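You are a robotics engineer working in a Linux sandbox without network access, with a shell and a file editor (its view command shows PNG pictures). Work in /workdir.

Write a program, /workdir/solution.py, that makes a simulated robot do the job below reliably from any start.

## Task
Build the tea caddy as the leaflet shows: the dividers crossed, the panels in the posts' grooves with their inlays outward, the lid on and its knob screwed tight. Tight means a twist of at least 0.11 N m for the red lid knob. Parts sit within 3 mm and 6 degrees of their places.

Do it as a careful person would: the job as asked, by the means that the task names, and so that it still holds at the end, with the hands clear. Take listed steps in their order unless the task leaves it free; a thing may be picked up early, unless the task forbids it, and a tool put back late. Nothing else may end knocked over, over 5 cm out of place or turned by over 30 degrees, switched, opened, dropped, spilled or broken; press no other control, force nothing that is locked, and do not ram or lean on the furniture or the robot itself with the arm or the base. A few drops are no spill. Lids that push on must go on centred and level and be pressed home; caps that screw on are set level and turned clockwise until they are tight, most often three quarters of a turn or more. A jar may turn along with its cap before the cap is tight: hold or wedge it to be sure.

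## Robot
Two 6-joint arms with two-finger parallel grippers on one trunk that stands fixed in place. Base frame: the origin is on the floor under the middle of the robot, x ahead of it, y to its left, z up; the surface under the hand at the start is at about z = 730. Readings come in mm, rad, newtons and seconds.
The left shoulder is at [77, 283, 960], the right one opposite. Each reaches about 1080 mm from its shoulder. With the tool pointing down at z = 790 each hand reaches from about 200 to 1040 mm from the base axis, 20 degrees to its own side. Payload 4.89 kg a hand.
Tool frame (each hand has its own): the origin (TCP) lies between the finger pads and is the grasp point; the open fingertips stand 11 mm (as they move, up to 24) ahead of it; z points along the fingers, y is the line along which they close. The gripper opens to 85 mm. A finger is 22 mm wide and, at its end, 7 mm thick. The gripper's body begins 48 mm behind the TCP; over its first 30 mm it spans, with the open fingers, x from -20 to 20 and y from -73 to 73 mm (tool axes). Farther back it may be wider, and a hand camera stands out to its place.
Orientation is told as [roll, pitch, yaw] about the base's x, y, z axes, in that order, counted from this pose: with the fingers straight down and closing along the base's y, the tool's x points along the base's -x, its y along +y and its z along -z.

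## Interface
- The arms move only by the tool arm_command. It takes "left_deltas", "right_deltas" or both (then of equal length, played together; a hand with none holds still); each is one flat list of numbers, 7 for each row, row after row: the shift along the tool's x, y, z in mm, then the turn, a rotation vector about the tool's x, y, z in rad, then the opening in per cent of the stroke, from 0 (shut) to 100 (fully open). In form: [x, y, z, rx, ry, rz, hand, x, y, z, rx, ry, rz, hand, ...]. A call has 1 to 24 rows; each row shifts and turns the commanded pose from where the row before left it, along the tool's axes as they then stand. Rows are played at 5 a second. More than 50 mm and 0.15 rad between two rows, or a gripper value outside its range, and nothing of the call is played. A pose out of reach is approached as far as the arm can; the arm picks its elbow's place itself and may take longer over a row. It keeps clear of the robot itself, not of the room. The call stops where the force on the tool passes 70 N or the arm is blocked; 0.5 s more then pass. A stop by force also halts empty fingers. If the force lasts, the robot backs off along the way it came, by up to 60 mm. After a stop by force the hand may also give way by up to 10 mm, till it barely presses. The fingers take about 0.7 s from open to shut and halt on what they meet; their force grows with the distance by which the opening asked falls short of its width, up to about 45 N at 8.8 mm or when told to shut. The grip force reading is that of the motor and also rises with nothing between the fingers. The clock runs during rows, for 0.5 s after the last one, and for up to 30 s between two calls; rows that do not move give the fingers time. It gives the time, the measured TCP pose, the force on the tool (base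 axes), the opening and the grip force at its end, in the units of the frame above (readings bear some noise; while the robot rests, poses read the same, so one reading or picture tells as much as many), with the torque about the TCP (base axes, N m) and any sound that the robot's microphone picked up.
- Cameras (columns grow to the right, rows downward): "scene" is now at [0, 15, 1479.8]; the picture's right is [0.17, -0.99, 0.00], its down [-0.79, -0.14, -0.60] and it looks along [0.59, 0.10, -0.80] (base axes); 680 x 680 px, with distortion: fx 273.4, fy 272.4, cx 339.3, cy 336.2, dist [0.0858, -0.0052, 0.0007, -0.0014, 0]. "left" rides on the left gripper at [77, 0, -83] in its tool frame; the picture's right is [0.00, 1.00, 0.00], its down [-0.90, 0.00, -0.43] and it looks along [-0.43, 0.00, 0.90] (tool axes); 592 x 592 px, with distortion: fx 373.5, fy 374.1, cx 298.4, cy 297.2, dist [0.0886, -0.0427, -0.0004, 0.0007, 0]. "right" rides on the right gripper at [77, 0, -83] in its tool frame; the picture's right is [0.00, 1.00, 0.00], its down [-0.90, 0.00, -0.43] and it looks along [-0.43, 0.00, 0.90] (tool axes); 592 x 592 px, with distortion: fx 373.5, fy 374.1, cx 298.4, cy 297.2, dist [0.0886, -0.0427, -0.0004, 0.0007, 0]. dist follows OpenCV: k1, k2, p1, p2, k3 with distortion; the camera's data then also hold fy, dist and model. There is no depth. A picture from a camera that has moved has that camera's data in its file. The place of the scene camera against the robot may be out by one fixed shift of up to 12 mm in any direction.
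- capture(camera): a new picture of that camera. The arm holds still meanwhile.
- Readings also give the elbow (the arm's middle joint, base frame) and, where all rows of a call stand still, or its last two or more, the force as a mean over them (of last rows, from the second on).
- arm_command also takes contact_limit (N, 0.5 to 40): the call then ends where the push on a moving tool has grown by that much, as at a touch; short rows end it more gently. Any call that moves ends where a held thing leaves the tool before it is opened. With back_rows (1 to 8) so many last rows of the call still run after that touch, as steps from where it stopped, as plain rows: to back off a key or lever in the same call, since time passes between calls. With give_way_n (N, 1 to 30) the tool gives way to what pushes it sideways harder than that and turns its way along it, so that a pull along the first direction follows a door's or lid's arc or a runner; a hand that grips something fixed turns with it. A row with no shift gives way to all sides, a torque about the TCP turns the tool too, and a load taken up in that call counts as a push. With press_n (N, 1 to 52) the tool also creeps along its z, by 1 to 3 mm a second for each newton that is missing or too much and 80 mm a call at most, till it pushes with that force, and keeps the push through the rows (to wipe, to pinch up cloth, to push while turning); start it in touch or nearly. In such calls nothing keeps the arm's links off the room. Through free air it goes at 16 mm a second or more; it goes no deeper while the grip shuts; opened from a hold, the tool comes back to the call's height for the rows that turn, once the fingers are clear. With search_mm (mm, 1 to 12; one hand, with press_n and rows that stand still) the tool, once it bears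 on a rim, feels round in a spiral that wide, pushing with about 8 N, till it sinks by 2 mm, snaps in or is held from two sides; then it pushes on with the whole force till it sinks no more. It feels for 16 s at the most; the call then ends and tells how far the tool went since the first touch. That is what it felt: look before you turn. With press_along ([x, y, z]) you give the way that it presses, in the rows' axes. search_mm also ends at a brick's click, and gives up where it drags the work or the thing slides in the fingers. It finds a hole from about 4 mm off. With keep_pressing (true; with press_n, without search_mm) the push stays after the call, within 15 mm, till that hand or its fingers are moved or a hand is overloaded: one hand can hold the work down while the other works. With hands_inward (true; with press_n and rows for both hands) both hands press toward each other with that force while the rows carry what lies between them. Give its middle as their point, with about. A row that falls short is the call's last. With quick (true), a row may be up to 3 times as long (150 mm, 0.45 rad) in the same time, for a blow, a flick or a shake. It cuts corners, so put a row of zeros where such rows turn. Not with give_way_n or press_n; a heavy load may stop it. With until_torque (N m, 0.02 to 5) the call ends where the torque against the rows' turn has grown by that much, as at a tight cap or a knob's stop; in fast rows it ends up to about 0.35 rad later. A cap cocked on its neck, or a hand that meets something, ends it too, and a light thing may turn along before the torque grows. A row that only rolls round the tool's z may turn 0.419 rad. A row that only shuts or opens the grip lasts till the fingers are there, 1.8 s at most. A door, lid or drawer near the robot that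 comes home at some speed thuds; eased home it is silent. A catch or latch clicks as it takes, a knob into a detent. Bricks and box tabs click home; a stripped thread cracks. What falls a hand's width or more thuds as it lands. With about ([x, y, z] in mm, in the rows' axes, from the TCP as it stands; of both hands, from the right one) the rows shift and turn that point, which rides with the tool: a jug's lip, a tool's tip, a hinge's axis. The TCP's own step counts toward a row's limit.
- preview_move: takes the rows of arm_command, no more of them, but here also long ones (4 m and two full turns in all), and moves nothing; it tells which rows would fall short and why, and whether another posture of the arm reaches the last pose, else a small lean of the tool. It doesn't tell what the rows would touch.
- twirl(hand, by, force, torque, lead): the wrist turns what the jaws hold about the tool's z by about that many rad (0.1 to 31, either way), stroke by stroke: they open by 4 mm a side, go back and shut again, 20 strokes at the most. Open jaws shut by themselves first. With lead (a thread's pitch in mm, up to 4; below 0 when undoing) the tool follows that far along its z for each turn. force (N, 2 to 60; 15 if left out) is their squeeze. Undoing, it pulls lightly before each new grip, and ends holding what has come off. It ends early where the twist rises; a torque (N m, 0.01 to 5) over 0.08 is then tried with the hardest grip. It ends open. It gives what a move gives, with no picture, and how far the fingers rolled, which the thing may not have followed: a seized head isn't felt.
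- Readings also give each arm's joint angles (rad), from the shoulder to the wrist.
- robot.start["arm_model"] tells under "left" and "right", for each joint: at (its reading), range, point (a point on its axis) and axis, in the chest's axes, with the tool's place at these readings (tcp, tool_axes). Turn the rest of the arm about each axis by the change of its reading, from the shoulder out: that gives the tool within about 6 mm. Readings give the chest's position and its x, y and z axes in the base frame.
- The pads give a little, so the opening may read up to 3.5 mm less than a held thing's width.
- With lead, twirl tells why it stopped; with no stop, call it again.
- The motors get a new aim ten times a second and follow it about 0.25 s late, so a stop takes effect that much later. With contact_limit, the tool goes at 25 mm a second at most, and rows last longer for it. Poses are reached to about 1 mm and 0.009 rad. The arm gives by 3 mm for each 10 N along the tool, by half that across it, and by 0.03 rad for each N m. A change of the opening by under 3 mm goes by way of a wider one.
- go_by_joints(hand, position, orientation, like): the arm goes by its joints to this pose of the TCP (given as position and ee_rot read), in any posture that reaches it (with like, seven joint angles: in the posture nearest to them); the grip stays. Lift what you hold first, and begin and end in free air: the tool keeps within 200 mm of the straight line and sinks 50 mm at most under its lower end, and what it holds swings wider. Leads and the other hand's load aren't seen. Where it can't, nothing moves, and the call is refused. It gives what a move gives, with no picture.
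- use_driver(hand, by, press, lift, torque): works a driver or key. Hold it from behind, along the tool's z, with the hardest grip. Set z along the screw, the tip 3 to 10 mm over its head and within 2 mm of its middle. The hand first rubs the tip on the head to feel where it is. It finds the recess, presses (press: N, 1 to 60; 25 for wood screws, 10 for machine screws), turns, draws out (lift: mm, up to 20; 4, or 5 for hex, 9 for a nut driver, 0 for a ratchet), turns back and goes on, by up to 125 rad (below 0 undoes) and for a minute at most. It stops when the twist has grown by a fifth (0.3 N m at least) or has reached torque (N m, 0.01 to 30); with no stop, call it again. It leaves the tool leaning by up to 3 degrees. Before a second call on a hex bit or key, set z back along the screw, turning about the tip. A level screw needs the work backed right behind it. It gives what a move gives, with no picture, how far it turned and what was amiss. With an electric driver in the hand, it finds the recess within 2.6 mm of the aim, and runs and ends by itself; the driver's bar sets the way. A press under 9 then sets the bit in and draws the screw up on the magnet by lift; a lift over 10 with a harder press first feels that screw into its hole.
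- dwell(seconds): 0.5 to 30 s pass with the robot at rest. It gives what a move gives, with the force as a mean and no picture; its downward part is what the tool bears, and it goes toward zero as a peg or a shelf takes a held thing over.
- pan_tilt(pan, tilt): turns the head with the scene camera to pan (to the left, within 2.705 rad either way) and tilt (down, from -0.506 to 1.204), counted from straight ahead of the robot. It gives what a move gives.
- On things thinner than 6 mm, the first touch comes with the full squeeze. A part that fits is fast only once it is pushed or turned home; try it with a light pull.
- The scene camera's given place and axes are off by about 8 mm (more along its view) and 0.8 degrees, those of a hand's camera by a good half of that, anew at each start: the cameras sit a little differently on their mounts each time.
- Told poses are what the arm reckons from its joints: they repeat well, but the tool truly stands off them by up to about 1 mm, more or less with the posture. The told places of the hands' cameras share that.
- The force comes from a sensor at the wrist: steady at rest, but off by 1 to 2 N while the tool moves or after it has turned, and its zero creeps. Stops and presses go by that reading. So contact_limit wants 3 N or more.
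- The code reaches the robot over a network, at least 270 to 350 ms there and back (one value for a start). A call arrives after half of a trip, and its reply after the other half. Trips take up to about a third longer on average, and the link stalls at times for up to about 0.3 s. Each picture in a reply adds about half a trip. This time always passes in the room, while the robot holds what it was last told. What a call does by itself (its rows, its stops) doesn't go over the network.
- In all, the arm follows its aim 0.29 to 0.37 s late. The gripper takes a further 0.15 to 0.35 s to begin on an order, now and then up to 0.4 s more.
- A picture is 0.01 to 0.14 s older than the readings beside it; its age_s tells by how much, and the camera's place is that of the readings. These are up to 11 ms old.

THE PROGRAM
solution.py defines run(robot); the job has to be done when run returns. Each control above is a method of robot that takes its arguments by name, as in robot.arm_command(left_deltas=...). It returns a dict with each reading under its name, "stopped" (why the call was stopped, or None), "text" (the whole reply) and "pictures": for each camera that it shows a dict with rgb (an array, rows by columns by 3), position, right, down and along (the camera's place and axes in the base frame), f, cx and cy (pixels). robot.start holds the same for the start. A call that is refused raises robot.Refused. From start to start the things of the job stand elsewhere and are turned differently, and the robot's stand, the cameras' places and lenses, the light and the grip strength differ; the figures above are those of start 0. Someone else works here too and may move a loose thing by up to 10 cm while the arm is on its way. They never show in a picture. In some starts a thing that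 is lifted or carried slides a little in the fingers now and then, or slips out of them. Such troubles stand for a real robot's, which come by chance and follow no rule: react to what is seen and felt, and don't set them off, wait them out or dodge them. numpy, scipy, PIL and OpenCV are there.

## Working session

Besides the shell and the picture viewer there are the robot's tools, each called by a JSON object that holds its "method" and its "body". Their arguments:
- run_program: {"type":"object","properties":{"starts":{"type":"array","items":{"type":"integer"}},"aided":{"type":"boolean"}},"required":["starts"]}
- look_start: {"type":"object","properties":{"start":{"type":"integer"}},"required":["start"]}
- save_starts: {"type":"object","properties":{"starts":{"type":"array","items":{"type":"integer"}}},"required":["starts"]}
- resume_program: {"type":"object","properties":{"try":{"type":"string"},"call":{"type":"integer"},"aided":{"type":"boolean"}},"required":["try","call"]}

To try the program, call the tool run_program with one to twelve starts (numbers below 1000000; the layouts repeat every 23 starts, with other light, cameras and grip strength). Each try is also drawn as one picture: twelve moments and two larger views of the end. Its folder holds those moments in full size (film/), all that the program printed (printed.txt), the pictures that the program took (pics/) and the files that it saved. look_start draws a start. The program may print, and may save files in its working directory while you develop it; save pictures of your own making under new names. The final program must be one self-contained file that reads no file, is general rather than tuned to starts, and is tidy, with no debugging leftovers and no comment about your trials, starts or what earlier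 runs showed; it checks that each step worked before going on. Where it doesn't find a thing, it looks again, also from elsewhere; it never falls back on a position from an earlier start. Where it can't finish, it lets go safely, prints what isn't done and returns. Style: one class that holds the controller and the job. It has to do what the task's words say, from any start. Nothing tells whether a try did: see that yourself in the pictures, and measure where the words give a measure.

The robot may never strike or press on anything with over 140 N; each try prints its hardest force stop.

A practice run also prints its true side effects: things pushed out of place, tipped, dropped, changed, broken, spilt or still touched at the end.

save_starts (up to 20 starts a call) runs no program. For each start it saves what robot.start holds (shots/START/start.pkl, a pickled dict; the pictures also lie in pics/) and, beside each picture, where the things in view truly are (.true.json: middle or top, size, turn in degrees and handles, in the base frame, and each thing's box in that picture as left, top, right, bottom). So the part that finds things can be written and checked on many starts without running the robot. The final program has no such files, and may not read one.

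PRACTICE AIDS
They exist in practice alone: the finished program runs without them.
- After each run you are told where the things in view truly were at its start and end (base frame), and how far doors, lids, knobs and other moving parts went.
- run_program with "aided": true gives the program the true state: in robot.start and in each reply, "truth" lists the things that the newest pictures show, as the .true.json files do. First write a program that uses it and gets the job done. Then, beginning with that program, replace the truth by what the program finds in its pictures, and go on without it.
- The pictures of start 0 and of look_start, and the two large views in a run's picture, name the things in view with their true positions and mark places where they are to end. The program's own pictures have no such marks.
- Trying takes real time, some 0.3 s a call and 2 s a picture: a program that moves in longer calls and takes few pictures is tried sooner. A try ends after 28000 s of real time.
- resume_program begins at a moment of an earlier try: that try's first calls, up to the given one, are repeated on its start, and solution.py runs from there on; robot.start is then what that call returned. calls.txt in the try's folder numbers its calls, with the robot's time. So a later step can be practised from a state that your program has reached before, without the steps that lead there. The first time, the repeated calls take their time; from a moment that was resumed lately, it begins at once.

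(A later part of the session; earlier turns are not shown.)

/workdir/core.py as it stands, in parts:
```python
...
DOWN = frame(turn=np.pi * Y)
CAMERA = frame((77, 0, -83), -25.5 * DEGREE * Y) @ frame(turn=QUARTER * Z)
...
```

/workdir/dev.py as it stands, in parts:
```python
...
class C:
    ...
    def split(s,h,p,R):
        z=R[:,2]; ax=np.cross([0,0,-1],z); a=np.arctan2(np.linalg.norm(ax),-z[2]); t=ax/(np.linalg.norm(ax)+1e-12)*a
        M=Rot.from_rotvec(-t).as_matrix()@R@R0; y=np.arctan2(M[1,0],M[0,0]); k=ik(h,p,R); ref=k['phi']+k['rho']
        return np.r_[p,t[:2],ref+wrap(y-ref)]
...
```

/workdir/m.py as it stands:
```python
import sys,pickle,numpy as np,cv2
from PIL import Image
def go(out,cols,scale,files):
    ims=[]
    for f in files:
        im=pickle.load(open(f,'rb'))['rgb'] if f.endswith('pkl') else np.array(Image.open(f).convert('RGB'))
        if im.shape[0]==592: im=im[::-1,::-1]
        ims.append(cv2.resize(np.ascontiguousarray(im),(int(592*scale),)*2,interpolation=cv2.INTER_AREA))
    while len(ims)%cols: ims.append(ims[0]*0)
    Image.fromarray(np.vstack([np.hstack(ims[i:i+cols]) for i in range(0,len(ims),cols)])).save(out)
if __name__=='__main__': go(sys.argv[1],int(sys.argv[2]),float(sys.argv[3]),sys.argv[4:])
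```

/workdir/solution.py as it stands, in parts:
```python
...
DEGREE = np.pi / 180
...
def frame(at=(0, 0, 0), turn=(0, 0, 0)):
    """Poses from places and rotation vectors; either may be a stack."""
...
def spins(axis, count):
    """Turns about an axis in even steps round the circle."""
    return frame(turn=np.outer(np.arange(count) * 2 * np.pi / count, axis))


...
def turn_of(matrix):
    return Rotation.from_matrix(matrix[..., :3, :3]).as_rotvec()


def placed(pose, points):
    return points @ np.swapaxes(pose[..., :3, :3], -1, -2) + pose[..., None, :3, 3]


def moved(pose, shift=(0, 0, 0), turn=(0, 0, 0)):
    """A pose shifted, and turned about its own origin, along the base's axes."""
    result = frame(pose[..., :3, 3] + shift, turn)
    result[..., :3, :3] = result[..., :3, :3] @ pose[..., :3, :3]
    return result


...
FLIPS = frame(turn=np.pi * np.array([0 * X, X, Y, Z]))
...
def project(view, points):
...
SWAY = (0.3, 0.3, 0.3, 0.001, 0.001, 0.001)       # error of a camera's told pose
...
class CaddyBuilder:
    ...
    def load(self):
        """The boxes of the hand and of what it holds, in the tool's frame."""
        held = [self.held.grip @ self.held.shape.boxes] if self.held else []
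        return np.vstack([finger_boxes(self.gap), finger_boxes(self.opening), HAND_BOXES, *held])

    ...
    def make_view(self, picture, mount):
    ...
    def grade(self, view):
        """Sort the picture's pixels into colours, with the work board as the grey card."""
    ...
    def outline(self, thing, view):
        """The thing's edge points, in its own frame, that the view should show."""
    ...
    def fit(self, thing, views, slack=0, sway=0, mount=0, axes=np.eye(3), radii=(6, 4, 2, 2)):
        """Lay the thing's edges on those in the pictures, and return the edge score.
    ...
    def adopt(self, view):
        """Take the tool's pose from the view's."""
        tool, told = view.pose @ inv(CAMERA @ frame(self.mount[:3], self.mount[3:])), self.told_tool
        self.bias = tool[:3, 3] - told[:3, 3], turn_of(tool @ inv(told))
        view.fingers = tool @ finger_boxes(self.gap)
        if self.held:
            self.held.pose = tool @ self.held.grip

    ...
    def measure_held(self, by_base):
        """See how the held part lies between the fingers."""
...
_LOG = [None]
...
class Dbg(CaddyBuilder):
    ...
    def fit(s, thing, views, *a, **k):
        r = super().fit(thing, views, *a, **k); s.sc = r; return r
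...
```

```bash
cd /workdir; python3 -c "
import pickle
p=pickle.load(open('runs/009_start4/d0_hover.pkl','rb')); print(p.keys()); print({k:v for k,v in p['read'].items() if k.startswith('left')})
"; grep -n "def run" -A75 runs/009_start4/solution.py | cut -c1-220 | head -130; cd runs/009_start4; python3 ../../m.py ../../m1.png 3 0.9 d0_hover.pkl d2_hover.pkl w0_hover.pkl p1_hover.pkl lid_hover.pkl knob_hover.pkl
```

```text
dict_keys(['position', 'right', 'down', 'along', 'f', 'cx', 'cy', 'fy', 'dist', 'model', 'age_s', 'rgb', 'read', 'truth', 'hand'])
{'left_position': [725.9, 207.4, 810.0], 'left_ee_rot': [-0.002, -0.003, 0.789], 'left_force': [0.0, -1.1, 0.8], 'left_wrist_torque': [0.17, 0.01, 0.02], 'left_finger_gap': 4.7, 'left_gripper_force': 34.2, 'left_joint angles': [0.117, 0.693, 0.0, 1.52, 2.217, 1.573, 0.906], 'left_elbow': [329.0, 381.0, 1287.0], "left joints allow a turn about the tool's z of": [3.84, -2.094]}
54:def run(robot):
55-    c=C(robot); L='left'; Rr='right'
56-    B=np.array([739.3,194.2,0]); Q=Rz(rad(-134.95))
57-    def b(x,y,z): return B+Q@np.array([x,y,z])
58-    def st(tag):
59-        r=c.last;print('  ',tag,np.round(Q.T@(r['left_position']-B),1),'F',r['left_force'],'T',r['left_wrist_torque'],'gap',r['left_finger_gap'],r['stopped'],[l for l in r['text'].split('\n') if not l.startswith(('lef
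60-    def mv(p,R,**k): c.move(L,p,R,say=False,**k)
61-    def fine(p,R):
62-        for k in range(3):
63-            mv(p+[0,0,3],R);mv(p,R)
64-            if np.linalg.norm(c.pose(L)[0]-p)<.5:break
65-    def vert(dz,n,**k):
66-        R=c.pose(L)[1];c.cmd(L,[[*(R.T@[0,0,dz/n]),0,0,0,c.g[L]]]*n,**k)
67-    def put(p,R,depth,name,press=15,op=20):
68-        mv([*p[:2],900],R);fine(p+[0,0,depth+3],R);st('hover');c.snap(L,name+'_hover')
69-        vert(-depth-6,int((depth+6)/2.5),contact_limit=5);st('down (want %.1f)'%p[2])
70-        down=list(c.pose(L)[1].T@[0,0,-1.])
71-        if c.pose(L)[0][2]>p[2]+2:
72-            c.cmd(L,[[0]*6+[c.g[L]]]*3,press_n=press,search_mm=3,press_along=down);st('search')
73-        else: c.cmd(L,[[0]*6+[c.g[L]]]*6,press_n=press,press_along=down);st('press')
74-        vert(5,2,contact_limit=8);st('up5')
75-        vert(3,2,contact_limit=5);st('up3')
76-        vert(-12,5,contact_limit=5);st('down again')
77-        c.grip(L,op);vert(70,2)
78-        t=c.snap(L,name+'_after')['truth']
79-        for t in t:
80-            q=Q.T@(t['centre']-B)
81-            if abs(q[:2]).max()<80 and 'base' not in t['name'] and 'board' not in t['name']:print('     ',t['name'],np.round(q,1),t['yaw'],t['tilt'])
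82-    def get(p,R,op,name):
83-        mv([*p[:2],900],R);c.grip(L,op);fine(p+[0,0,35],R);vert(-35,7,contact_limit=6);st('at grasp');c.grip(L,0);st('gripped');vert(20,4);st('lifted');vert(60,2);c.snap(L,name+'_held')
84-    c.move(Rr,[550,-350,1050],R0)
85-    for k in range(2):
86-        y=-65+68*k;R=tool(45,[0,20][k]);dx=[0,20][k]
87-        get(b(-325+dx,y,786),R,20,'d%d'%k);put(b(dx,[-19,19][k],802),R,5,'d%d'%k)
88-    for k in range(2):
89-        y=71+68*k;R=tool(45,25)
90-        get(b(-325+42,y,787),R,20,'d%d'%(k+2));put(b([19,-19][k],-42,803),tool(-45,25),40,'d%d'%(k+2))
91-    P=[(632,304,730,-64),(858,64,739,-118),(522,-58,739,-74),(467,-25,739,35)]
92-    for k,(x,y,z,yaw) in enumerate(P):
93-        a=(yaw+45)%90-45;get(np.array([x,y,z+69.]),tool(a),40,'p%d'%k)
94-        cx,cy=[(-60,-60),(60,-60),(60,60),(-60,60)][k];ty=wrap(rad(-135+90*k+a-yaw))
95-        put(b(cx+[0,1,0,2][k],cy,745+69),tool(np.degrees(ty)),10,'p%d'%k,op=34)
96-    for k in range(4):
97-        ty=[45,135,-45,45][k];g=[45,45,45,-135][k]
98-        mv(b(-100,0,900),tool(g))
99-        get(b(-185,-65+68*k,802),tool(g,[0,0,10,0][k]) if k<3 else tool(45,12),20,'w%d'%k)
100-        cx,cy=[(0,-60),(60,0),(-60,0),(0,60)][k]
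101-        put(b(cx,cy,818),tool(ty,[0,0,10,0][k]) if k<3 else tool(-135,12),56,'w%d'%k,op=18)
102-    c.grip(L,85);t=[t for t in c.snap('scene','sc')['truth'] if 'veneer' in t['name']][0];print(t)
103-    get(np.array([*t['centre'][:2],779.]),tool(t['yaw']),60,'lid');put(b(0,0,779+65),tool(45),7,'lid',op=70)
104-    mv([437,-106,900],tool(0));get(np.array([437,-106,765.]),tool(0),50,'knob')
105-    mv(b(0,0,920),tool(0));fine(b(0,0,831+35+11),tool(0));c.snap(L,'knob_hover');vert(-14,6,contact_limit=5);st('down')
106-    for k in range(2):
107-        c.last=robot.twirl(hand=L,by=20,force=20,torque=.15,lead=1.0);st('twirl')
108-    c.g[L]=100;vert(60,2);c.snap(L,'end')
```

View /workdir/m1.png

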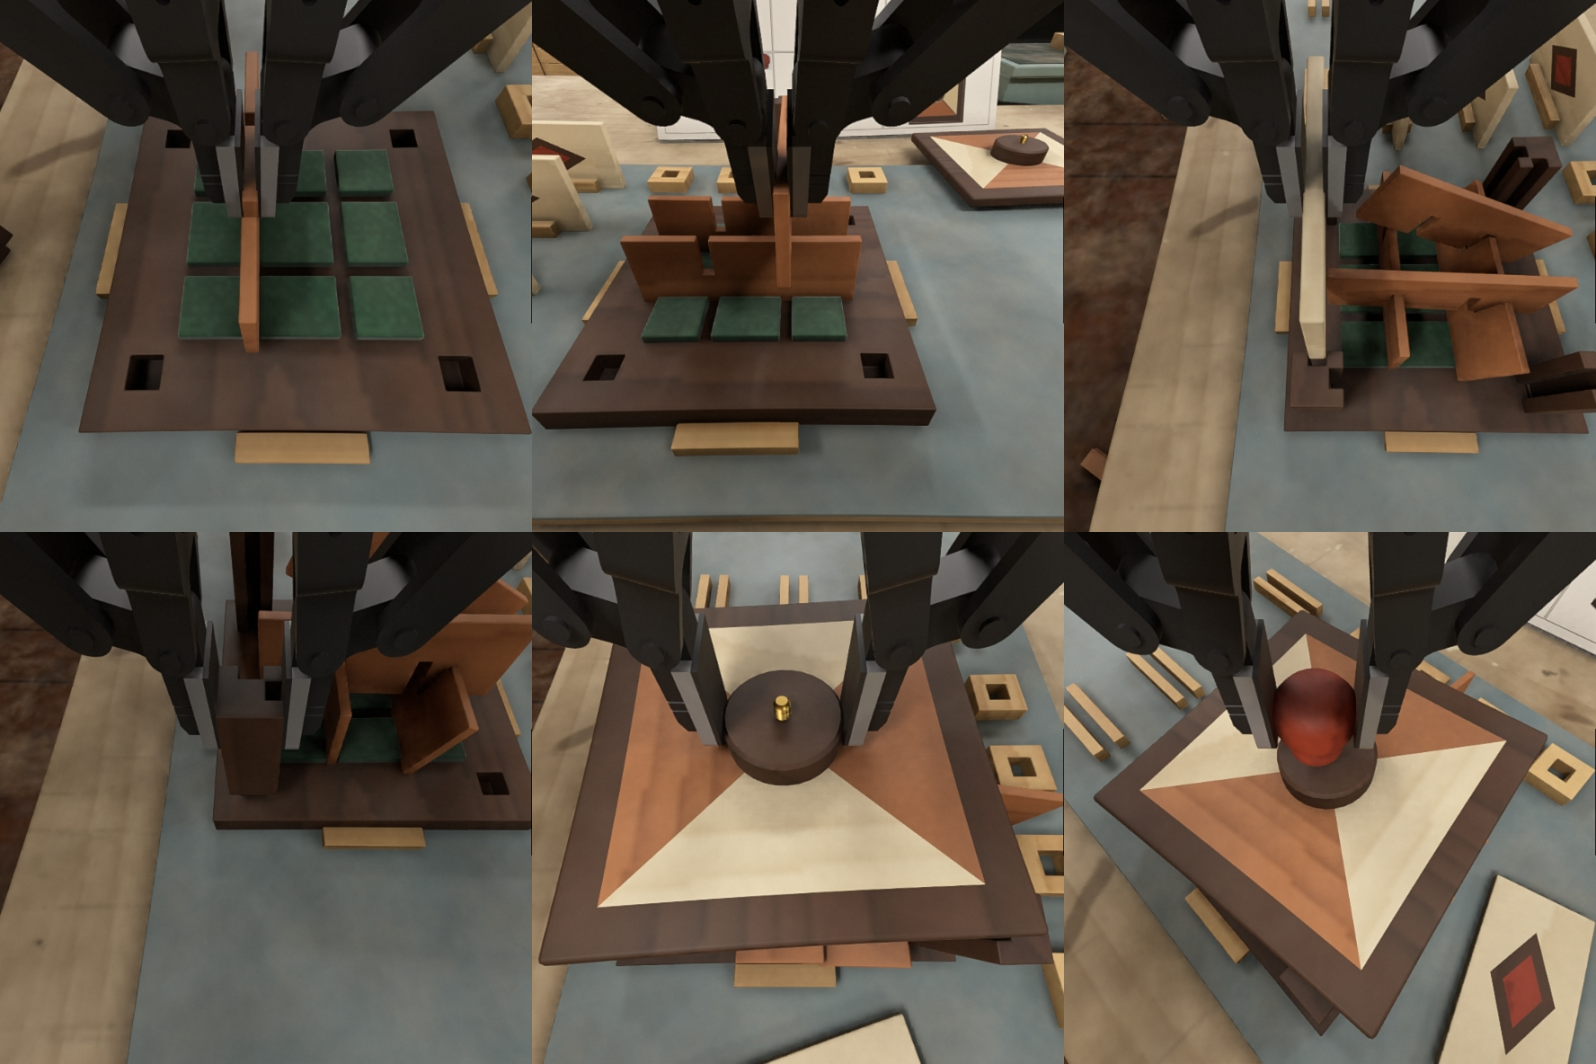

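```bash
cd /workdir; cat > t6.py <<'E'
import pickle,sys,time
from solution import *
import solution as S
from PIL import Image
S._LOG[0]=sys.stdout
def draw(k,v,things,s=2,crop=None):
    im=cv2.resize(cv2.convertScaleAbs(v.image,alpha=1.6),None,fx=s,fy=s,interpolation=cv2.INTER_CUBIC)
    P=[placed(t.pose,k.outline(t,v)[:,:3]) for t in things]; U=(project(v,np.vstack(P))+.5)*s-.5
    for u in U: cv2.circle(im,tuple(np.round(u).astype(int)),1,(0,255,255),-1)
    if crop:
        c=((U.min(0)+U.max(0))/2).astype(int); x0=max(c[0]-crop[0]//2,0); y0=max(c[1]-crop[1]//2,0); im=im[y0:y0+crop[1],x0:x0+crop[0]]
        im=np.pad(im,((0,crop[1]-im.shape[0]),(0,crop[0]-im.shape[1]),(0,0)))
    return np.ascontiguousarray(im[::-1,::-1])
class R: start={}
k=CaddyBuilder(R); k.base.pose=frame((739.3,194.2,755),-134.95*DEGREE*Z)
def load(n):
    p=pickle.load(open(f'runs/009_start4/{n}.pkl','rb')); k.reading=p['read']; k.bias=np.zeros((2,3)); v=k.make_view(p,k.mount); k.adopt(v); k.grade(v); v.p=p; return v
V=[load(n) for n in 'd0_after d0_hover d1_after d1_hover d2_hover d2_after d3_hover p0_after p1_after w0_after w1_after w2_after'.split()]
k.fit(k.base,V,0,SWAY,[6]*3+[.012]*3,radii=(14,10,6,4,3,2,2)); print(k.mount*[1,1,1,1e3,1e3,1e3],np.abs([v.sway for v in V]).max(0))
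ims=[]
for n,kind,tcp,pitch,flip in(('d0','divider',(0,0,27),0,0),('d1','divider',(20,0,27),20,0),('d2','divider',(42,0,28),25,1),('w0','panel',(0,0,35),0,0),('w1','panel',(0,0,35),0,0),('p0','post',(0,0,36),0,0),('p1','post',(0,0,36),0,0),('p2','post',(0,0,36),0,0)):
  for w in('_held','_hover'):
    v=load(n+w); part=[p for p in k.parts if p.kind==kind][0]; T=k.tool
    up=frame(T[:3,3],np.arctan2(-T[0,1],T[1,1])*Z); nom=up@frame(-np.array(tcp))@FLIPS[flip]
    if kind=='post':
        nom=max(nom@spins(Z,4),key=lambda P:(setattr(part,'pose',P),k.fit(part,[v],(1,1,1,.01,.01,.01)))[1])
    tr=[t for t in v.p['truth'] if dict(divider='slotted',panel='inlaid',post='grooved')[kind] in t['name']]; t=min(tr,key=lambda t:norm(t['centre']-nom[:3,3]))
    out=[]
    for sl in((0,0,0,0),(3,0,0,0),(-2,2,0,0),(0,3,0,0),(2,0,.06,0),(0,1,-.08,0)):
        part.pose=moved(nom,T[:3,:3]@(sl[0],0,sl[1]),T[:3,1]*sl[2]); part.grip=inv(T)@part.pose; part.width=5; k.held=part; t0=time.time()
        k.look=lambda b:v; k.measure_held(False); D=inv(nom)@part.pose; out.append('%s %5.2f'%(D[[0,2],3].round(1),turn_of(D)[1]/DEGREE))
        if not any(sl): keep=part.pose; print(n+w,'fit-nom',D[:3,3],turn_of(D)/DEGREE,'truth-nom',placed(inv(nom),np.array([t['centre']]))[0],t['tilt'],part.seen,'%.2fs'%(time.time()-t0))
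    print('      ',' '.join(out[1:]))
    part.pose=keep
    if w=='_hover': ims.append(draw(k,v,[part],3,(200 if kind!='post' else 300,1080)))
    part.pose=None; k.held=None
Image.fromarray(np.hstack(ims)).save('m1.png')
E
python3 t6.py
```

```text
[-3.99 -1.86  1.93  4.83 -1.9   1.13] [0.28 2.05 2.04 0.   0.   0.  ]
d0_held fit-nom [1.06 0.24 0.6 ] [0.   0.3  0.22] truth-nom [ 0.59  0.05 -0.04] 0 True 0.02s
       [-4.3 -0.3] -0.37 [1.5 0.1] -0.06 [-1.3 -3.1] -0.27 [-0.3  0.4]  2.73 [0.8 0.8]  0.56
d0_hover fit-nom [1.   0.16 0.66] [-0.02  0.34  0.2 ] truth-nom [0.6  0.32 0.74] 0 True 0.02s
       [-0.2  1.8]  1.78 [1.5 0.2] -0.12 [0.9 0.8]  0.44 [-0.9  0.4]  3.52 [-0.2 -1.5] -4.05
d1_held fit-nom [-0.07 -0.47  1.4 ] [ 0.05 -0.81  0.45] truth-nom [40.67 -0.37 -0.82] 0 True 0.03s
       [-3.8 -1.2] -7.47 [1.7 0.4] -1.27 [-7.1  1.7] -1.96 [-1.4 -0.1]  3.77 [0.7 0.3] -4.70
d1_hover fit-nom [ 8.5  -0.29  0.83] [-0.01  4.45  0.73] truth-nom [40.77  0.81 -1.07] 0 True 0.03s
       [-5.8  5.1]  1.20 [12.   6.1]  1.72 [12.4 -0.1]  5.51 [8.9 7.3]  8.71 [0.1 0.5] -4.67
d2_held fit-nom [ 7.28  1.2  -9.24] [ 0.19 -4.47 -0.24] truth-nom [83.65 -0.18  1.41] 180 True 0.02s
       [-2.5 -0.3]  0.75 [17.6 -6.5] -0.94 [20.8 -4.6] -1.72 [-1.7 -0.7] -2.79 [-6.1 -3.2]  4.34
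d2_hover fit-nom [  5.23   1.2  -10.27] [-0.02 -4.85  0.03] truth-nom [ 64.49 -19.62  43.59] 0 True 0.03s
       [ 6.5 -9.4] -1.00 [2.6 0.7]  0.08 [ 9.4 -2.2] -6.41 [ 6.5 -5.7] -5.71 [11.2 -7.2]  2.23
w0_held fit-nom [ 0.45  0.3  -0.48] [0.26 0.39 0.21] truth-nom [ 0.2   0.4  -0.28] 0 True 0.03s
       [-1.1 -6.9]  4.61 [ 1.3 -1.5] -0.35 [-4.5 -5.7]  8.32 [-1.8 -1.1]  3.56 [-2.3 -1.8] -4.31
w0_hover fit-nom [-0.27  0.33  0.56] [0.44 0.99 0.26] truth-nom [ 0.13  0.39 -0.45] 1 True 0.03s
       [-1.4 -1. ] -2.78 [ 0.8 -0.8]  0.06 [ 0.9 -0.9] -0.05 [-1.7  0.6]  2.92 [ 1.7 -1.8] -0.70
w1_held fit-nom [-3.54  0.41 -4.33] [-0.26  6.42  0.65] truth-nom [-0.21  0.09 -0.51] 0 True 0.03s
       [-5.7 -2.2]  8.34 [-6.  -2.2]  8.70 [-2.9 -4.5]  5.67 [-2.  -0.5]  3.29 [ 0.1 -0.8] -3.57
w1_hover fit-nom [-0.85 -0.13  1.45] [-0.07  1.14  0.37] truth-nom [ 0.42 -0.01 -0.24] 1 True 0.03s
       [-0.7  1.2]  0.98 [1.  0.1]  0.97 [0.2 0.1]  0.20 [-1.7  2.9]  2.51 [-0.5 -1.8] -3.93
p0_held fit-nom [-0.04  1.61 -0.11] [ 0.26 -0.28  0.09] truth-nom [0.12 0.82 0.05] 0 True 0.03s
       [-0.  -0.4] -0.29 [-0.1 -0.4] -0.26 [-0.1 -0.3] -0.33 [-0.  -0.2] -0.25 [-0.1 -0.4] -0.43
p0_hover fit-nom [-0.18  1.71 -0.21] [ 0.4  -0.28  0.07] truth-nom [ 0.76  0.94 -0.09] 0 True 0.03s
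       [-0.2 -0.2] -0.39 [-0.2 -0.7] -0.26 [-0.2 -0.3] -0.39 [-0.2 -0.6] -0.27 [-0.1 -0.5] -0.26
p1_held fit-nom [-0.42  0.37 -1.55] [-0.47  0.51 -0.05] truth-nom [-0.67 -0.77 -0.93] 1 True 0.03s
       [-0.4 -0.7]  0.54 [-0.4 -2.1]  0.44 [-0.4 -1.1]  0.53 [-0.4 -1.7]  0.53 [-0.4 -0.7]  0.51
p1_hover fit-nom [-0.16 -0.4  -0.84] [-0.06  0.17 -0.01] truth-nom [-0.77 -0.34 -0.59] 1 True 0.03s
       [-0.1 -0.7]  0.16 [-0.2 -1.1]  0.17 [-0.2 -1. ]  0.15 [-0.2 -0.9]  0.18 [-0.2 -0.7]  0.18
p2_held fit-nom [ 0.06  0.59 -0.22] [ 0.5  -0.16  0.03] truth-nom [-0.48 -0.39 -0.14] 0 True 0.02s
       [-0.1 -2.1] -0.15 [-0.  -1.4] -0.12 [-0.  -1.1] -0.10 [ 0.  -0.6] -0.14 [-0.1 -2.2] -0.17
p2_hover fit-nom [ 0.05  1.4  -1.54] [-0.99 -0.13 -0.02] truth-nom [-0.17  0.92 -0.01] 0 True 0.03s
       [-0. -2.] -0.02 [ 0.  -1.9] -0.10 [-0.1 -2. ]  0.01 [ 0.2 -1.6] -0.34 [ 0.1 -2. ] -0.29
```

View /workdir/m1.png

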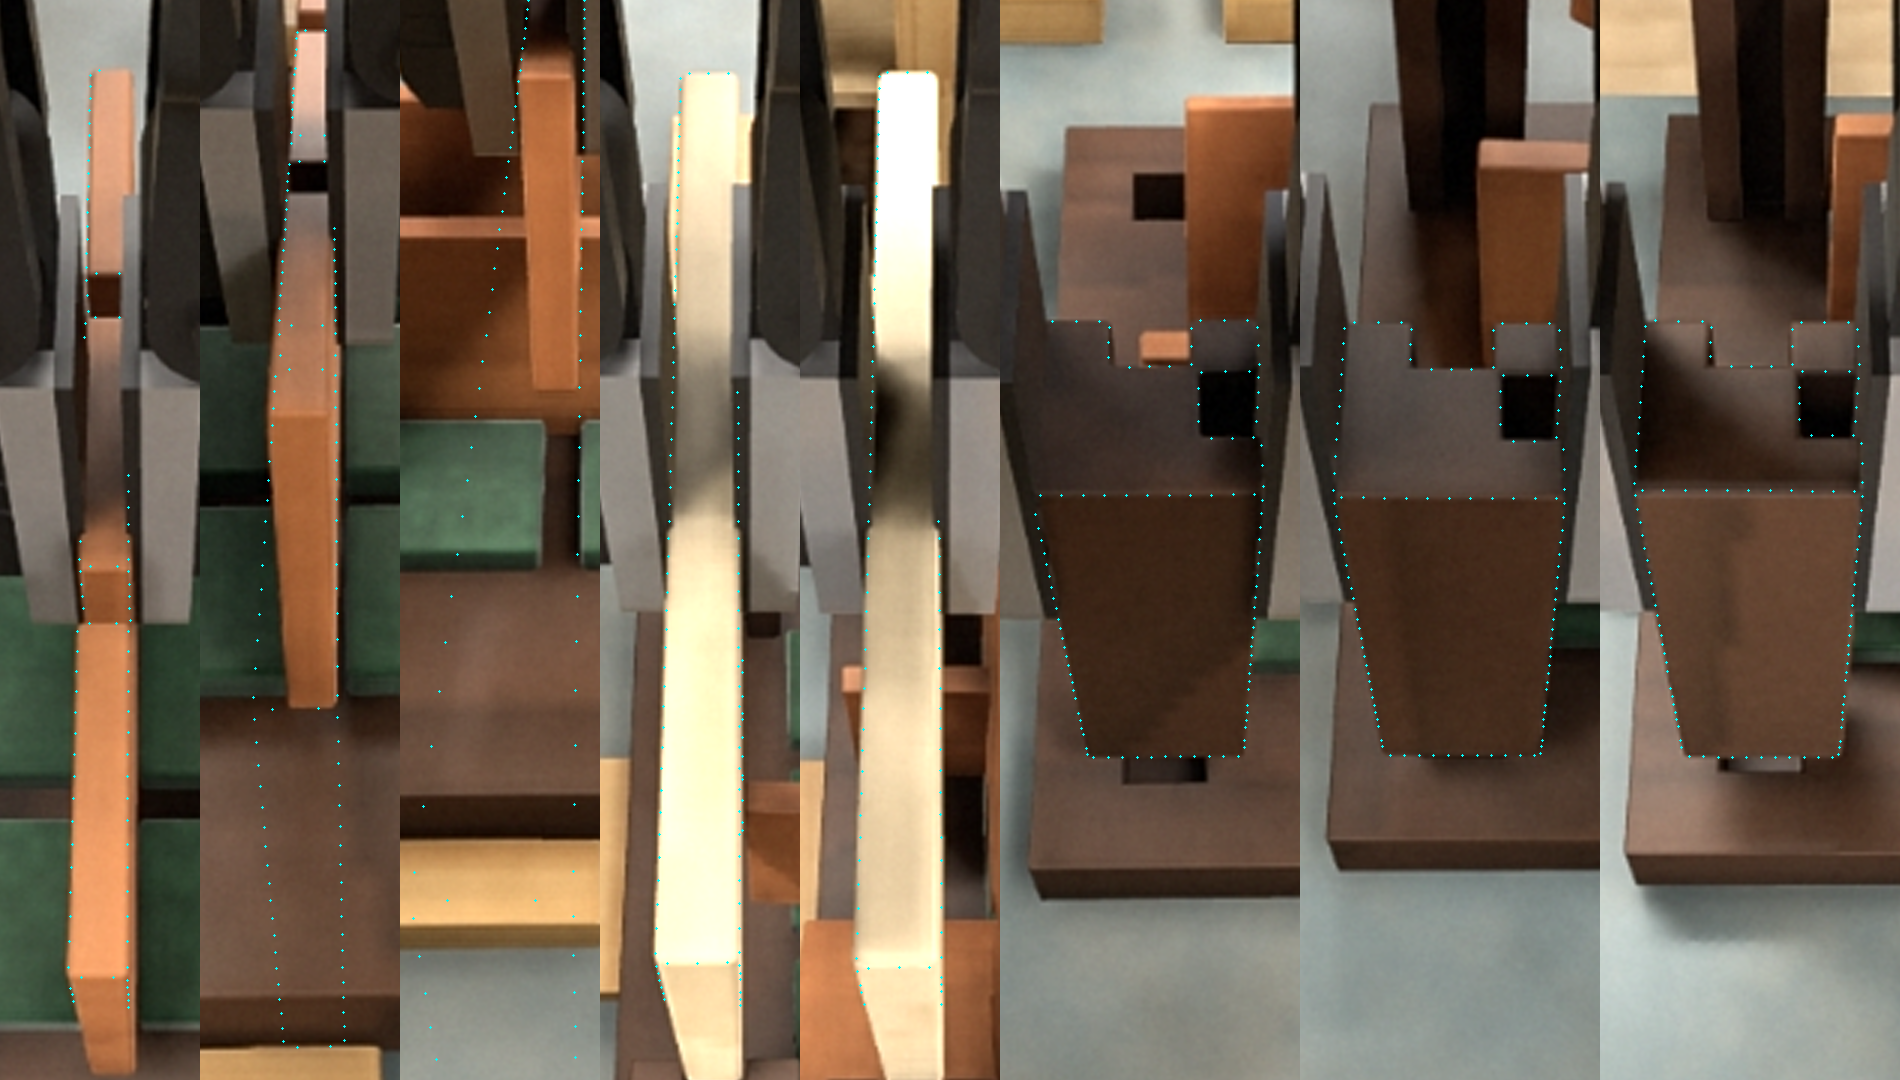

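```bash
cd /workdir; cat > /tmp/c.py <<'E'
import sys; sys.path.insert(0,'/workdir')
from core import *
import pickle
np.set_printoptions(precision=3,suppress=True,linewidth=200)
for s in range(0,26,3):
    st=pickle.load(open(f'/workdir/shots/{s}/start.pkl','rb'))
    for h in('left','right'):
        p=st['pictures'][h]; T=frame(st[h+'_position'],Rotation.from_euler('xyz',st[h+'_ee_rot']).as_rotvec())@DOWN
        C=frame(p['position'],turn_of(np.array([p['right'],p['down'],p['along']]).T)); D=inv(CAMERA)@inv(T)@C
        print(s,h,D[:3,3],turn_of(D)/DEGREE,p['f'],p['rgb'].shape,end='  ')
    print()
for n in 'd0_hover d2_hover w1_hover p1_hover knob_hover'.split():
    p=pickle.load(open(f'/workdir/runs/009_start4/{n}.pkl','rb')); st=p['read']; h='left'
    T=frame(st[h+'_position'],Rotation.from_euler('xyz',st[h+'_ee_rot']).as_rotvec())@DOWN
    C=frame(p['position'],turn_of(np.array([p['right'],p['down'],p['along']]).T)); D=inv(CAMERA)@inv(T)@C
    print(n,D[:3,3],turn_of(D)/DEGREE)
E
python3 /tmp/c.py; grep -h -i "twirl\|knob" runs/010_start*/printed.txt | cut -c1-420 | head -30
```

```text
0 left [-0.446  0.262 -0.318] [ 0.019 -0.05   0.028] 373.5 (592, 592, 3)  0 right [ 0.354  0.689 -1.444] [ 0.032 -0.07   0.051] 373.5 (592, 592, 3)  
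3 left [-0.4   -0.051 -0.357] [-0.012  0.058 -0.056] 373.5 (592, 592, 3)  3 right [-0.2    0.521 -0.86 ] [ 0.045  0.077 -0.036] 373.5 (592, 592, 3)  
6 left [ 0.4   -0.228 -0.219] [-0.037 -0.018 -0.001] 373.5 (592, 592, 3)  6 right [ 0.116  0.926 -0.94 ] [-0.037 -0.048 -0.061] 373.5 (592, 592, 3)  
9 left [ 0.4    0.093 -0.118] [-0.114 -0.026 -0.017] 373.5 (592, 592, 3)  9 right [-0.354  0.65  -1.13 ] [-0.007  0.009 -0.085] 373.5 (592, 592, 3)  
12 left [0.4   0.52  0.111] [-0.046  0.041  0.036] 373.5 (592, 592, 3)  12 right [-0.4    0.744 -0.864] [-0.02   0.074  0.071] 373.5 (592, 592, 3)  
15 left [0.    0.537 0.035] [ 0.052 -0.07   0.044] 373.5 (592, 592, 3)  15 right [-0.1    0.521 -0.86 ] [ 0.037 -0.109  0.069] 373.5 (592, 592, 3)  
18 left [-0.148  1.002 -0.05 ] [-0.047  0.021 -0.043] 373.5 (592, 592, 3)  18 right [ 0.4    0.418 -1.573] [ 0.009  0.023 -0.007] 373.5 (592, 592, 3)  
21 left [ 0.3   -0.365 -0.396] [-0.045 -0.019  0.029] 373.5 (592, 592, 3)  21 right [ 0.122  1.23  -1.186] [-0.089 -0.054  0.083] 373.5 (592, 592, 3)  
24 left [ 0.69   0.167 -0.584] [ 0.027  0.013 -0.011] 373.5 (592, 592, 3)  24 right [-0.231  0.831 -1.045] [ 0.065 -0.006 -0.039] 373.5 (592, 592, 3)  
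d0_hover [-0.029 -0.169 -0.227] [-0.098  0.046  0.047]
d2_hover [-0.315  0.616  0.001] [ 0.044 -0.052  0.099]
w1_hover [ 0.404  0.108 -0.01 ] [ 0.012 -0.104 -0.014]
p1_hover [-0.371 -0.347 -0.327] [-0.109 -0.022 -0.001]
knob_hover [-0.446  0.126 -0.655] [-0.032  0.072  0.074]
```

```bash
cd /workdir; cat > /tmp/c.py <<'E'
import sys; sys.path.insert(0,'/workdir')
from core import *
import pickle,glob
np.set_printoptions(precision=2,suppress=True,linewidth=200)
A=[];B=[]
for f in sorted(glob.glob('/workdir/runs/009_start4/*_h*.pkl')):
    p=pickle.load(open(f,'rb')); st=p['read']; h='left'
    T=frame(st[h+'_position'],Rotation.from_euler('xyz',st[h+'_ee_rot']).as_rotvec())@DOWN
    C=frame(p['position'],turn_of(np.array([p['right'],p['down'],p['along']]).T))@inv(CAMERA)
    print(f[-16:],T[:3,3],C[:3,3],C[:3,3]-T[:3,3],np.array(st[h+'_ee_rot'])/DEGREE,Rotation.from_matrix((C@DOWN)[:3,:3]).as_euler('xyz')/DEGREE,p['age_s'])
print(p['position'],p['right'])
E
python3 /tmp/c.py; ls runs/010_start0; head -40 runs/010_start0/printed.txt | cut -c1-250
```

```text
art4/d0_held.pkl [922.5 469.9 865.6] [922.61 469.55 866.04] [ 0.11 -0.35  0.44] [ 0.29 -0.11 44.81] [ 0.28 -0.18 44.82] 0.023
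rt4/d0_hover.pkl [725.9 207.4 810. ] [725.8  207.35 810.26] [-0.1  -0.05  0.26] [-0.11 -0.17 45.21] [-0.05 -0.27 45.18] 0.041
art4/d1_held.pkl [956.4 408.  865.8] [956.14 407.63 866.82] [-0.26 -0.37  1.02] [  0.23 -20.    44.98] [  0.2  -20.16  44.99] 0.047
rt4/d1_hover.pkl [738.9 166.9 809.7] [738.78 166.84 810.07] [-0.12 -0.06  0.37] [  0.29 -19.94  44.52] [  0.33 -19.96  44.51] 0.031
art4/d2_held.pkl [989.8 344.9 867.2] [989.74 344.36 867.41] [-0.06 -0.54  0.21] [  0.11 -24.87  45.09] [  0.12 -24.99  45.07] 0.034
rt4/d2_hover.pkl [696.3 210.6 846.2] [696.22 210.01 846.59] [-0.08 -0.59  0.39] [  0.   -24.87 -44.86] [  0.05 -24.82 -44.99] 0.046
art4/d3_held.pkl [1030.9  297.7  868.2] [1031.15  296.99  869.25] [ 0.25 -0.71  1.05] [ -0.52 -25.61  44.92] [ -0.6  -25.72  44.91] 0.036
rt4/d3_hover.pkl [723.1 237.5 846.7] [722.68 237.07 846.92] [-0.42 -0.43  0.22] [  0.   -24.81 -44.92] [  0.15 -24.73 -44.98] 0.031
t4/knob_held.pkl [ 437.1 -106.2  845.3] [ 436.85 -106.59  845.27] [-0.25 -0.39 -0.03] [0.   0.17 0.06] [0.08 0.17 0.07] 0.041
4/knob_hover.pkl [739.4 194.3 876.9] [739.28 193.95 877.59] [-0.12 -0.35  0.69] [0.   0.11 0.11] [0.1  0.08 0.08] 0.025
rt4/lid_held.pkl [693.9 -91.7 858.5] [693.93 -91.81 859.07] [ 0.03 -0.11  0.57] [-0.11  0.06 47.9 ] [-0.15  0.03 47.93] 0.043
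t4/lid_hover.pkl [739.6 193.9 854.2] [739.45 193.69 854.63] [-0.15 -0.21  0.43] [ 0.   -0.29 45.32] [ 0.01 -0.32 45.32] 0.036
art4/p0_held.pkl [631.1 303.9 878.7] [631.21 303.75 878.95] [ 0.11 -0.15  0.25] [ 0.11  0.11 25.78] [ 0.1  -0.03 25.79] 0.045
rt4/p0_hover.pkl [739.1 278.5 826.8] [738.88 278.21 827.09] [-0.22 -0.29  0.29] [  0.    -0.17 -45.44] [  0.13  -0.14 -45.47] 0.018
art4/p1_held.pkl [857.7  63.8 888.6] [857.38  63.05 888.93] [-0.32 -0.75  0.33] [  0.17  -0.29 -27.5 ] [  0.3   -0.32 -27.56] 0.035
rt4/p1_hover.pkl [653.7 193.2 827.3] [653.78 192.7  827.59] [ 0.08 -0.5   0.29] [ 0.    0.11 45.09] [-0.02  0.01 45.08] 0.045
art4/p2_held.pkl [521.5 -58.  888.3] [521.51 -58.35 888.14] [ 0.01 -0.35 -0.16] [-0.29 -0.11 16.21] [-0.23 -0.18 16.14] 0.042
rt4/p2_hover.pkl [738.8 109.8 826.7] [738.77 109.47 827.01] [-0.03 -0.33  0.31] [ -0.29   0.   134.99] [ -0.41  -0.   135.  ] 0.046
art4/p3_held.pkl [466.7 -24.8 888.5] [466.59 -25.25 888.42] [-0.11 -0.45 -0.08] [ 0.11 -0.52 35.24] [ 0.12 -0.61 35.13] 0.032
rt4/p3_hover.pkl [823.2 193.  827.4] [823.15 192.79 827.5 ] [-0.05 -0.21  0.1 ] [  0.    -0.4  134.59] [ -0.12  -0.37 134.54] 0.037
art4/w0_held.pkl [824.1 370.9 882.1] [824.14 370.57 882.28] [ 0.04 -0.33  0.18] [ 0.    0.23 45.09] [-0.03  0.09 45.05] 0.034
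rt4/w0_hover.pkl [697. 237. 877.] [697.18 236.63 877.45] [ 0.18 -0.37  0.45] [ 0.52 -0.11 44.98] [ 0.54 -0.11 45.02] 0.044
art4/w1_held.pkl [872.2 323.2 881.7] [872.21 323.08 882.51] [ 0.01 -0.12  0.81] [ 0.17  0.4  44.98] [ 0.23  0.29 45.  ] 0.022
rt4/w1_hover.pkl [696.5 151.8 877.2] [696.29 151.7  877.24] [-0.21 -0.1   0.04] [ -0.17  -0.11 135.28] [ -0.27  -0.1  135.24] 0.033
art4/w2_held.pkl [919.9 275.2 882.6] [920.16 274.93 883.  ] [ 0.26 -0.27  0.4 ] [-0.17 -9.91 44.58] [-0.2  -9.98 44.59] 0.045
rt4/w2_hover.pkl [781.8 236.5 876.9] [781.84 236.05 877.1 ] [ 0.04 -0.45  0.2 ] [  0.11  -9.97 -44.92] [  0.21  -9.92 -44.93] 0.037
art4/w3_held.pkl [967.6 227.8 881.6] [967.79 227.58 882.07] [ 0.19 -0.22  0.47] [  0.11 -12.03  45.21] [  0.11 -12.15  45.25] 0.026
rt4/w3_hover.pkl [781.9 151.8 877.2] [781.82 151.53 877.26] [-0.08 -0.27  0.06] [   0.    -11.8  -134.82] [  -0.05  -11.65 -134.87] 0.022
[846.9 216.8 943. ] [ 0.71 -0.71 -0.  ]
calls.txt
film
film.png
pics
printed.txt
solution.py
wall 1064.8244619369507 /workdir/runs/010_start0 True 2264
left to [700. 250. 950.] err [-0.7 -0.3 -0.2] [-0.002  0.     0.003] d 556 rho 0.61 F [0.6, 1.2, 0.9] None
zero [699.4 250.1 950.2] [-0.004, -0.208, 0.525] [0.1 0.4 0.4] [-1.7 -1.  -2.4]
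x [700.4 250.3 950.1] [-0.002, -0.208, 0.525] [1.1 0.6 0.3] [ 0.  0. -2.]
x [700.4 250.3 950.1] [-0.004, -0.208, 0.525] [1.1 0.6 0.3] [-1.7 -1.  -2.4]
x [700.4 250.3 950. ] [-0.004, -0.208, 0.525] [1.1 0.6 0.2] [-1.7 -1.  -2.4]
x [700.4 250.3 950. ] [-0.004, -0.208, 0.525] [1.1 0.6 0.2] [-1.7 -1.  -2.4]
x [700.3 250.3 950. ] [-0.004, -0.208, 0.525] [1.  0.6 0.2] [-1.7 -1.  -2.4]
x [701.3 250.6 950. ] [-0.002, -0.208, 0.525] [2.  0.9 0.2] [ 0.  0. -2.]
x [701.3 250.6 950.1] [-0.004, -0.208, 0.525] [2.  0.9 0.3] [-1.7 -1.  -2.4]
x [701.3 250.6 950.1] [-0.004, -0.208, 0.525] [2.  0.9 0.3] [-1.7 -1.  -2.4]
x [701.2 250.6 950.1] [-0.004, -0.208, 0.525] [1.9 0.9 0.3] [-1.7 -1.  -2.4]
x [701.2 250.6 950.1] [-0.004, -0.208, 0.525] [1.9 0.9 0.3] [-1.7 -1.  -2.4]
x [702.2 250.9 949.8] [-0.002, -0.208, 0.525] [2.9 1.2 0. ] [ 0.  0. -2.]
x [702.1 250.8 949.9] [-0.004, -0.208, 0.525] [2.8 1.1 0.1] [-1.7 -1.  -2.4]
x [702.1 250.8 949.9] [-0.004, -0.208, 0.525] [2.8 1.1 0.1] [-1.7 -1.  -2.4]
x [702.1 250.8 949.9] [-0.004, -0.208, 0.525] [2.8 1.1 0.1] [-1.7 -1.  -2.4]
x [703.3 250.7 950.8] [-0.002, -0.208, 0.525] [4. 1. 1.] [ 0.  0. -2.]
x [703.3 250.7 950.9] [-0.004, -0.208, 0.525] [4.  1.  1.1] [-1.7 -1.  -2.4]
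-x [703.3 250.7 950.9] [-0.004, -0.208, 0.525] [4.  1.  1.1] [-1.7 -1.  -2.4]
-x [703.3 250.7 950.8] [-0.002, -0.208, 0.525] [4. 1. 1.] [ 0.  0. -2.]
-x [702.2 250.6 951. ] [-0.004, -0.208, 0.525] [2.9 0.9 1.2] [-1.7 -1.  -2.4]
-x [702.1 250.6 950.9] [-0.002, -0.208, 0.525] [2.8 0.9 1.1] [ 0.  0. -2.]
-x [702.1 250.6 951. ] [-0.004, -0.208, 0.525] [2.8 0.9 1.2] [-1.7 -1.  -2.4]
-x [702.1 250.6 950.9] [-0.002, -0.208, 0.525] [2.8 0.9 1.1] [ 0.  0. -2.]
-x [701.3 250.4 949.8] [-0.004, -0.208, 0.525] [2.  0.7 0. ] [-1.7 -1.  -2.4]
-x [701.3 250.4 949.9] [-0.004, -0.208, 0.525] [2.  0.7 0.1] [-1.7 -1.  -2.4]
yz [701.3 250.4 949.9] [-0.004, -0.208, 0.525] [2.  0.7 0.1] [-1.7 -1.  -2.4]
yz [701.3 250.4 949.9] [-0.004, -0.208, 0.525] [2.  0.7 0.1] [-1.7 -1.  -2.4]
yz [701.3 250.5 951.1] [-0.004, -0.208, 0.525] [2.  0.8 1.3] [-1.7 -1.  -2.4]
yz [701.1 251.2 950.8] [-0.004, -0.208, 0.525] [1.8 1.5 1. ] [-1.7 -1.  -2.4]
yz [701.1 251.2 950.8] [-0.004, -0.208, 0.525] [1.8 1.5 1. ] [-1.7 -1.  -2.4]
yz [701.1 251.2 950.8] [-0.004, -0.208, 0.525] [1.8 1.5 1. ] [-1.7 -1.  -2.4]
yz [701.1 251.2 950.8] [-0.004, -0.208, 0.525] [1.8 1.5 1. ] [-1.7 -1.  -2.4]
yz [701.1 251.2 950.8] [-0.004, -0.208, 0.525] [1.8 1.5 1. ] [-1.7 -1.  -2.4]
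yz [701.1 252.4 951. ] [-0.004, -0.208, 0.525] [1.8 2.7 1.2] [-1.7 -1.  -2.4]
yz [701.1 252.3 951. ] [-0.004, -0.208, 0.525] [1.8 2.6 1.2] [-1.7 -1.  -2.4]
yz [701.1 252.3 951. ] [-0.004, -0.208, 0.525] [1.8 2.6 1.2] [-1.7 -1.  -2.4]
yz [701.  252.3 952. ] [-0.004, -0.208, 0.525] [1.7 2.6 2.2] [-1.7 -1.  -2.4]
rz [701.  252.3 951.9] [-0.004, -0.208, 0.525] [1.7 2.6 2.1] [-1.7 -1.  -2.4]
```

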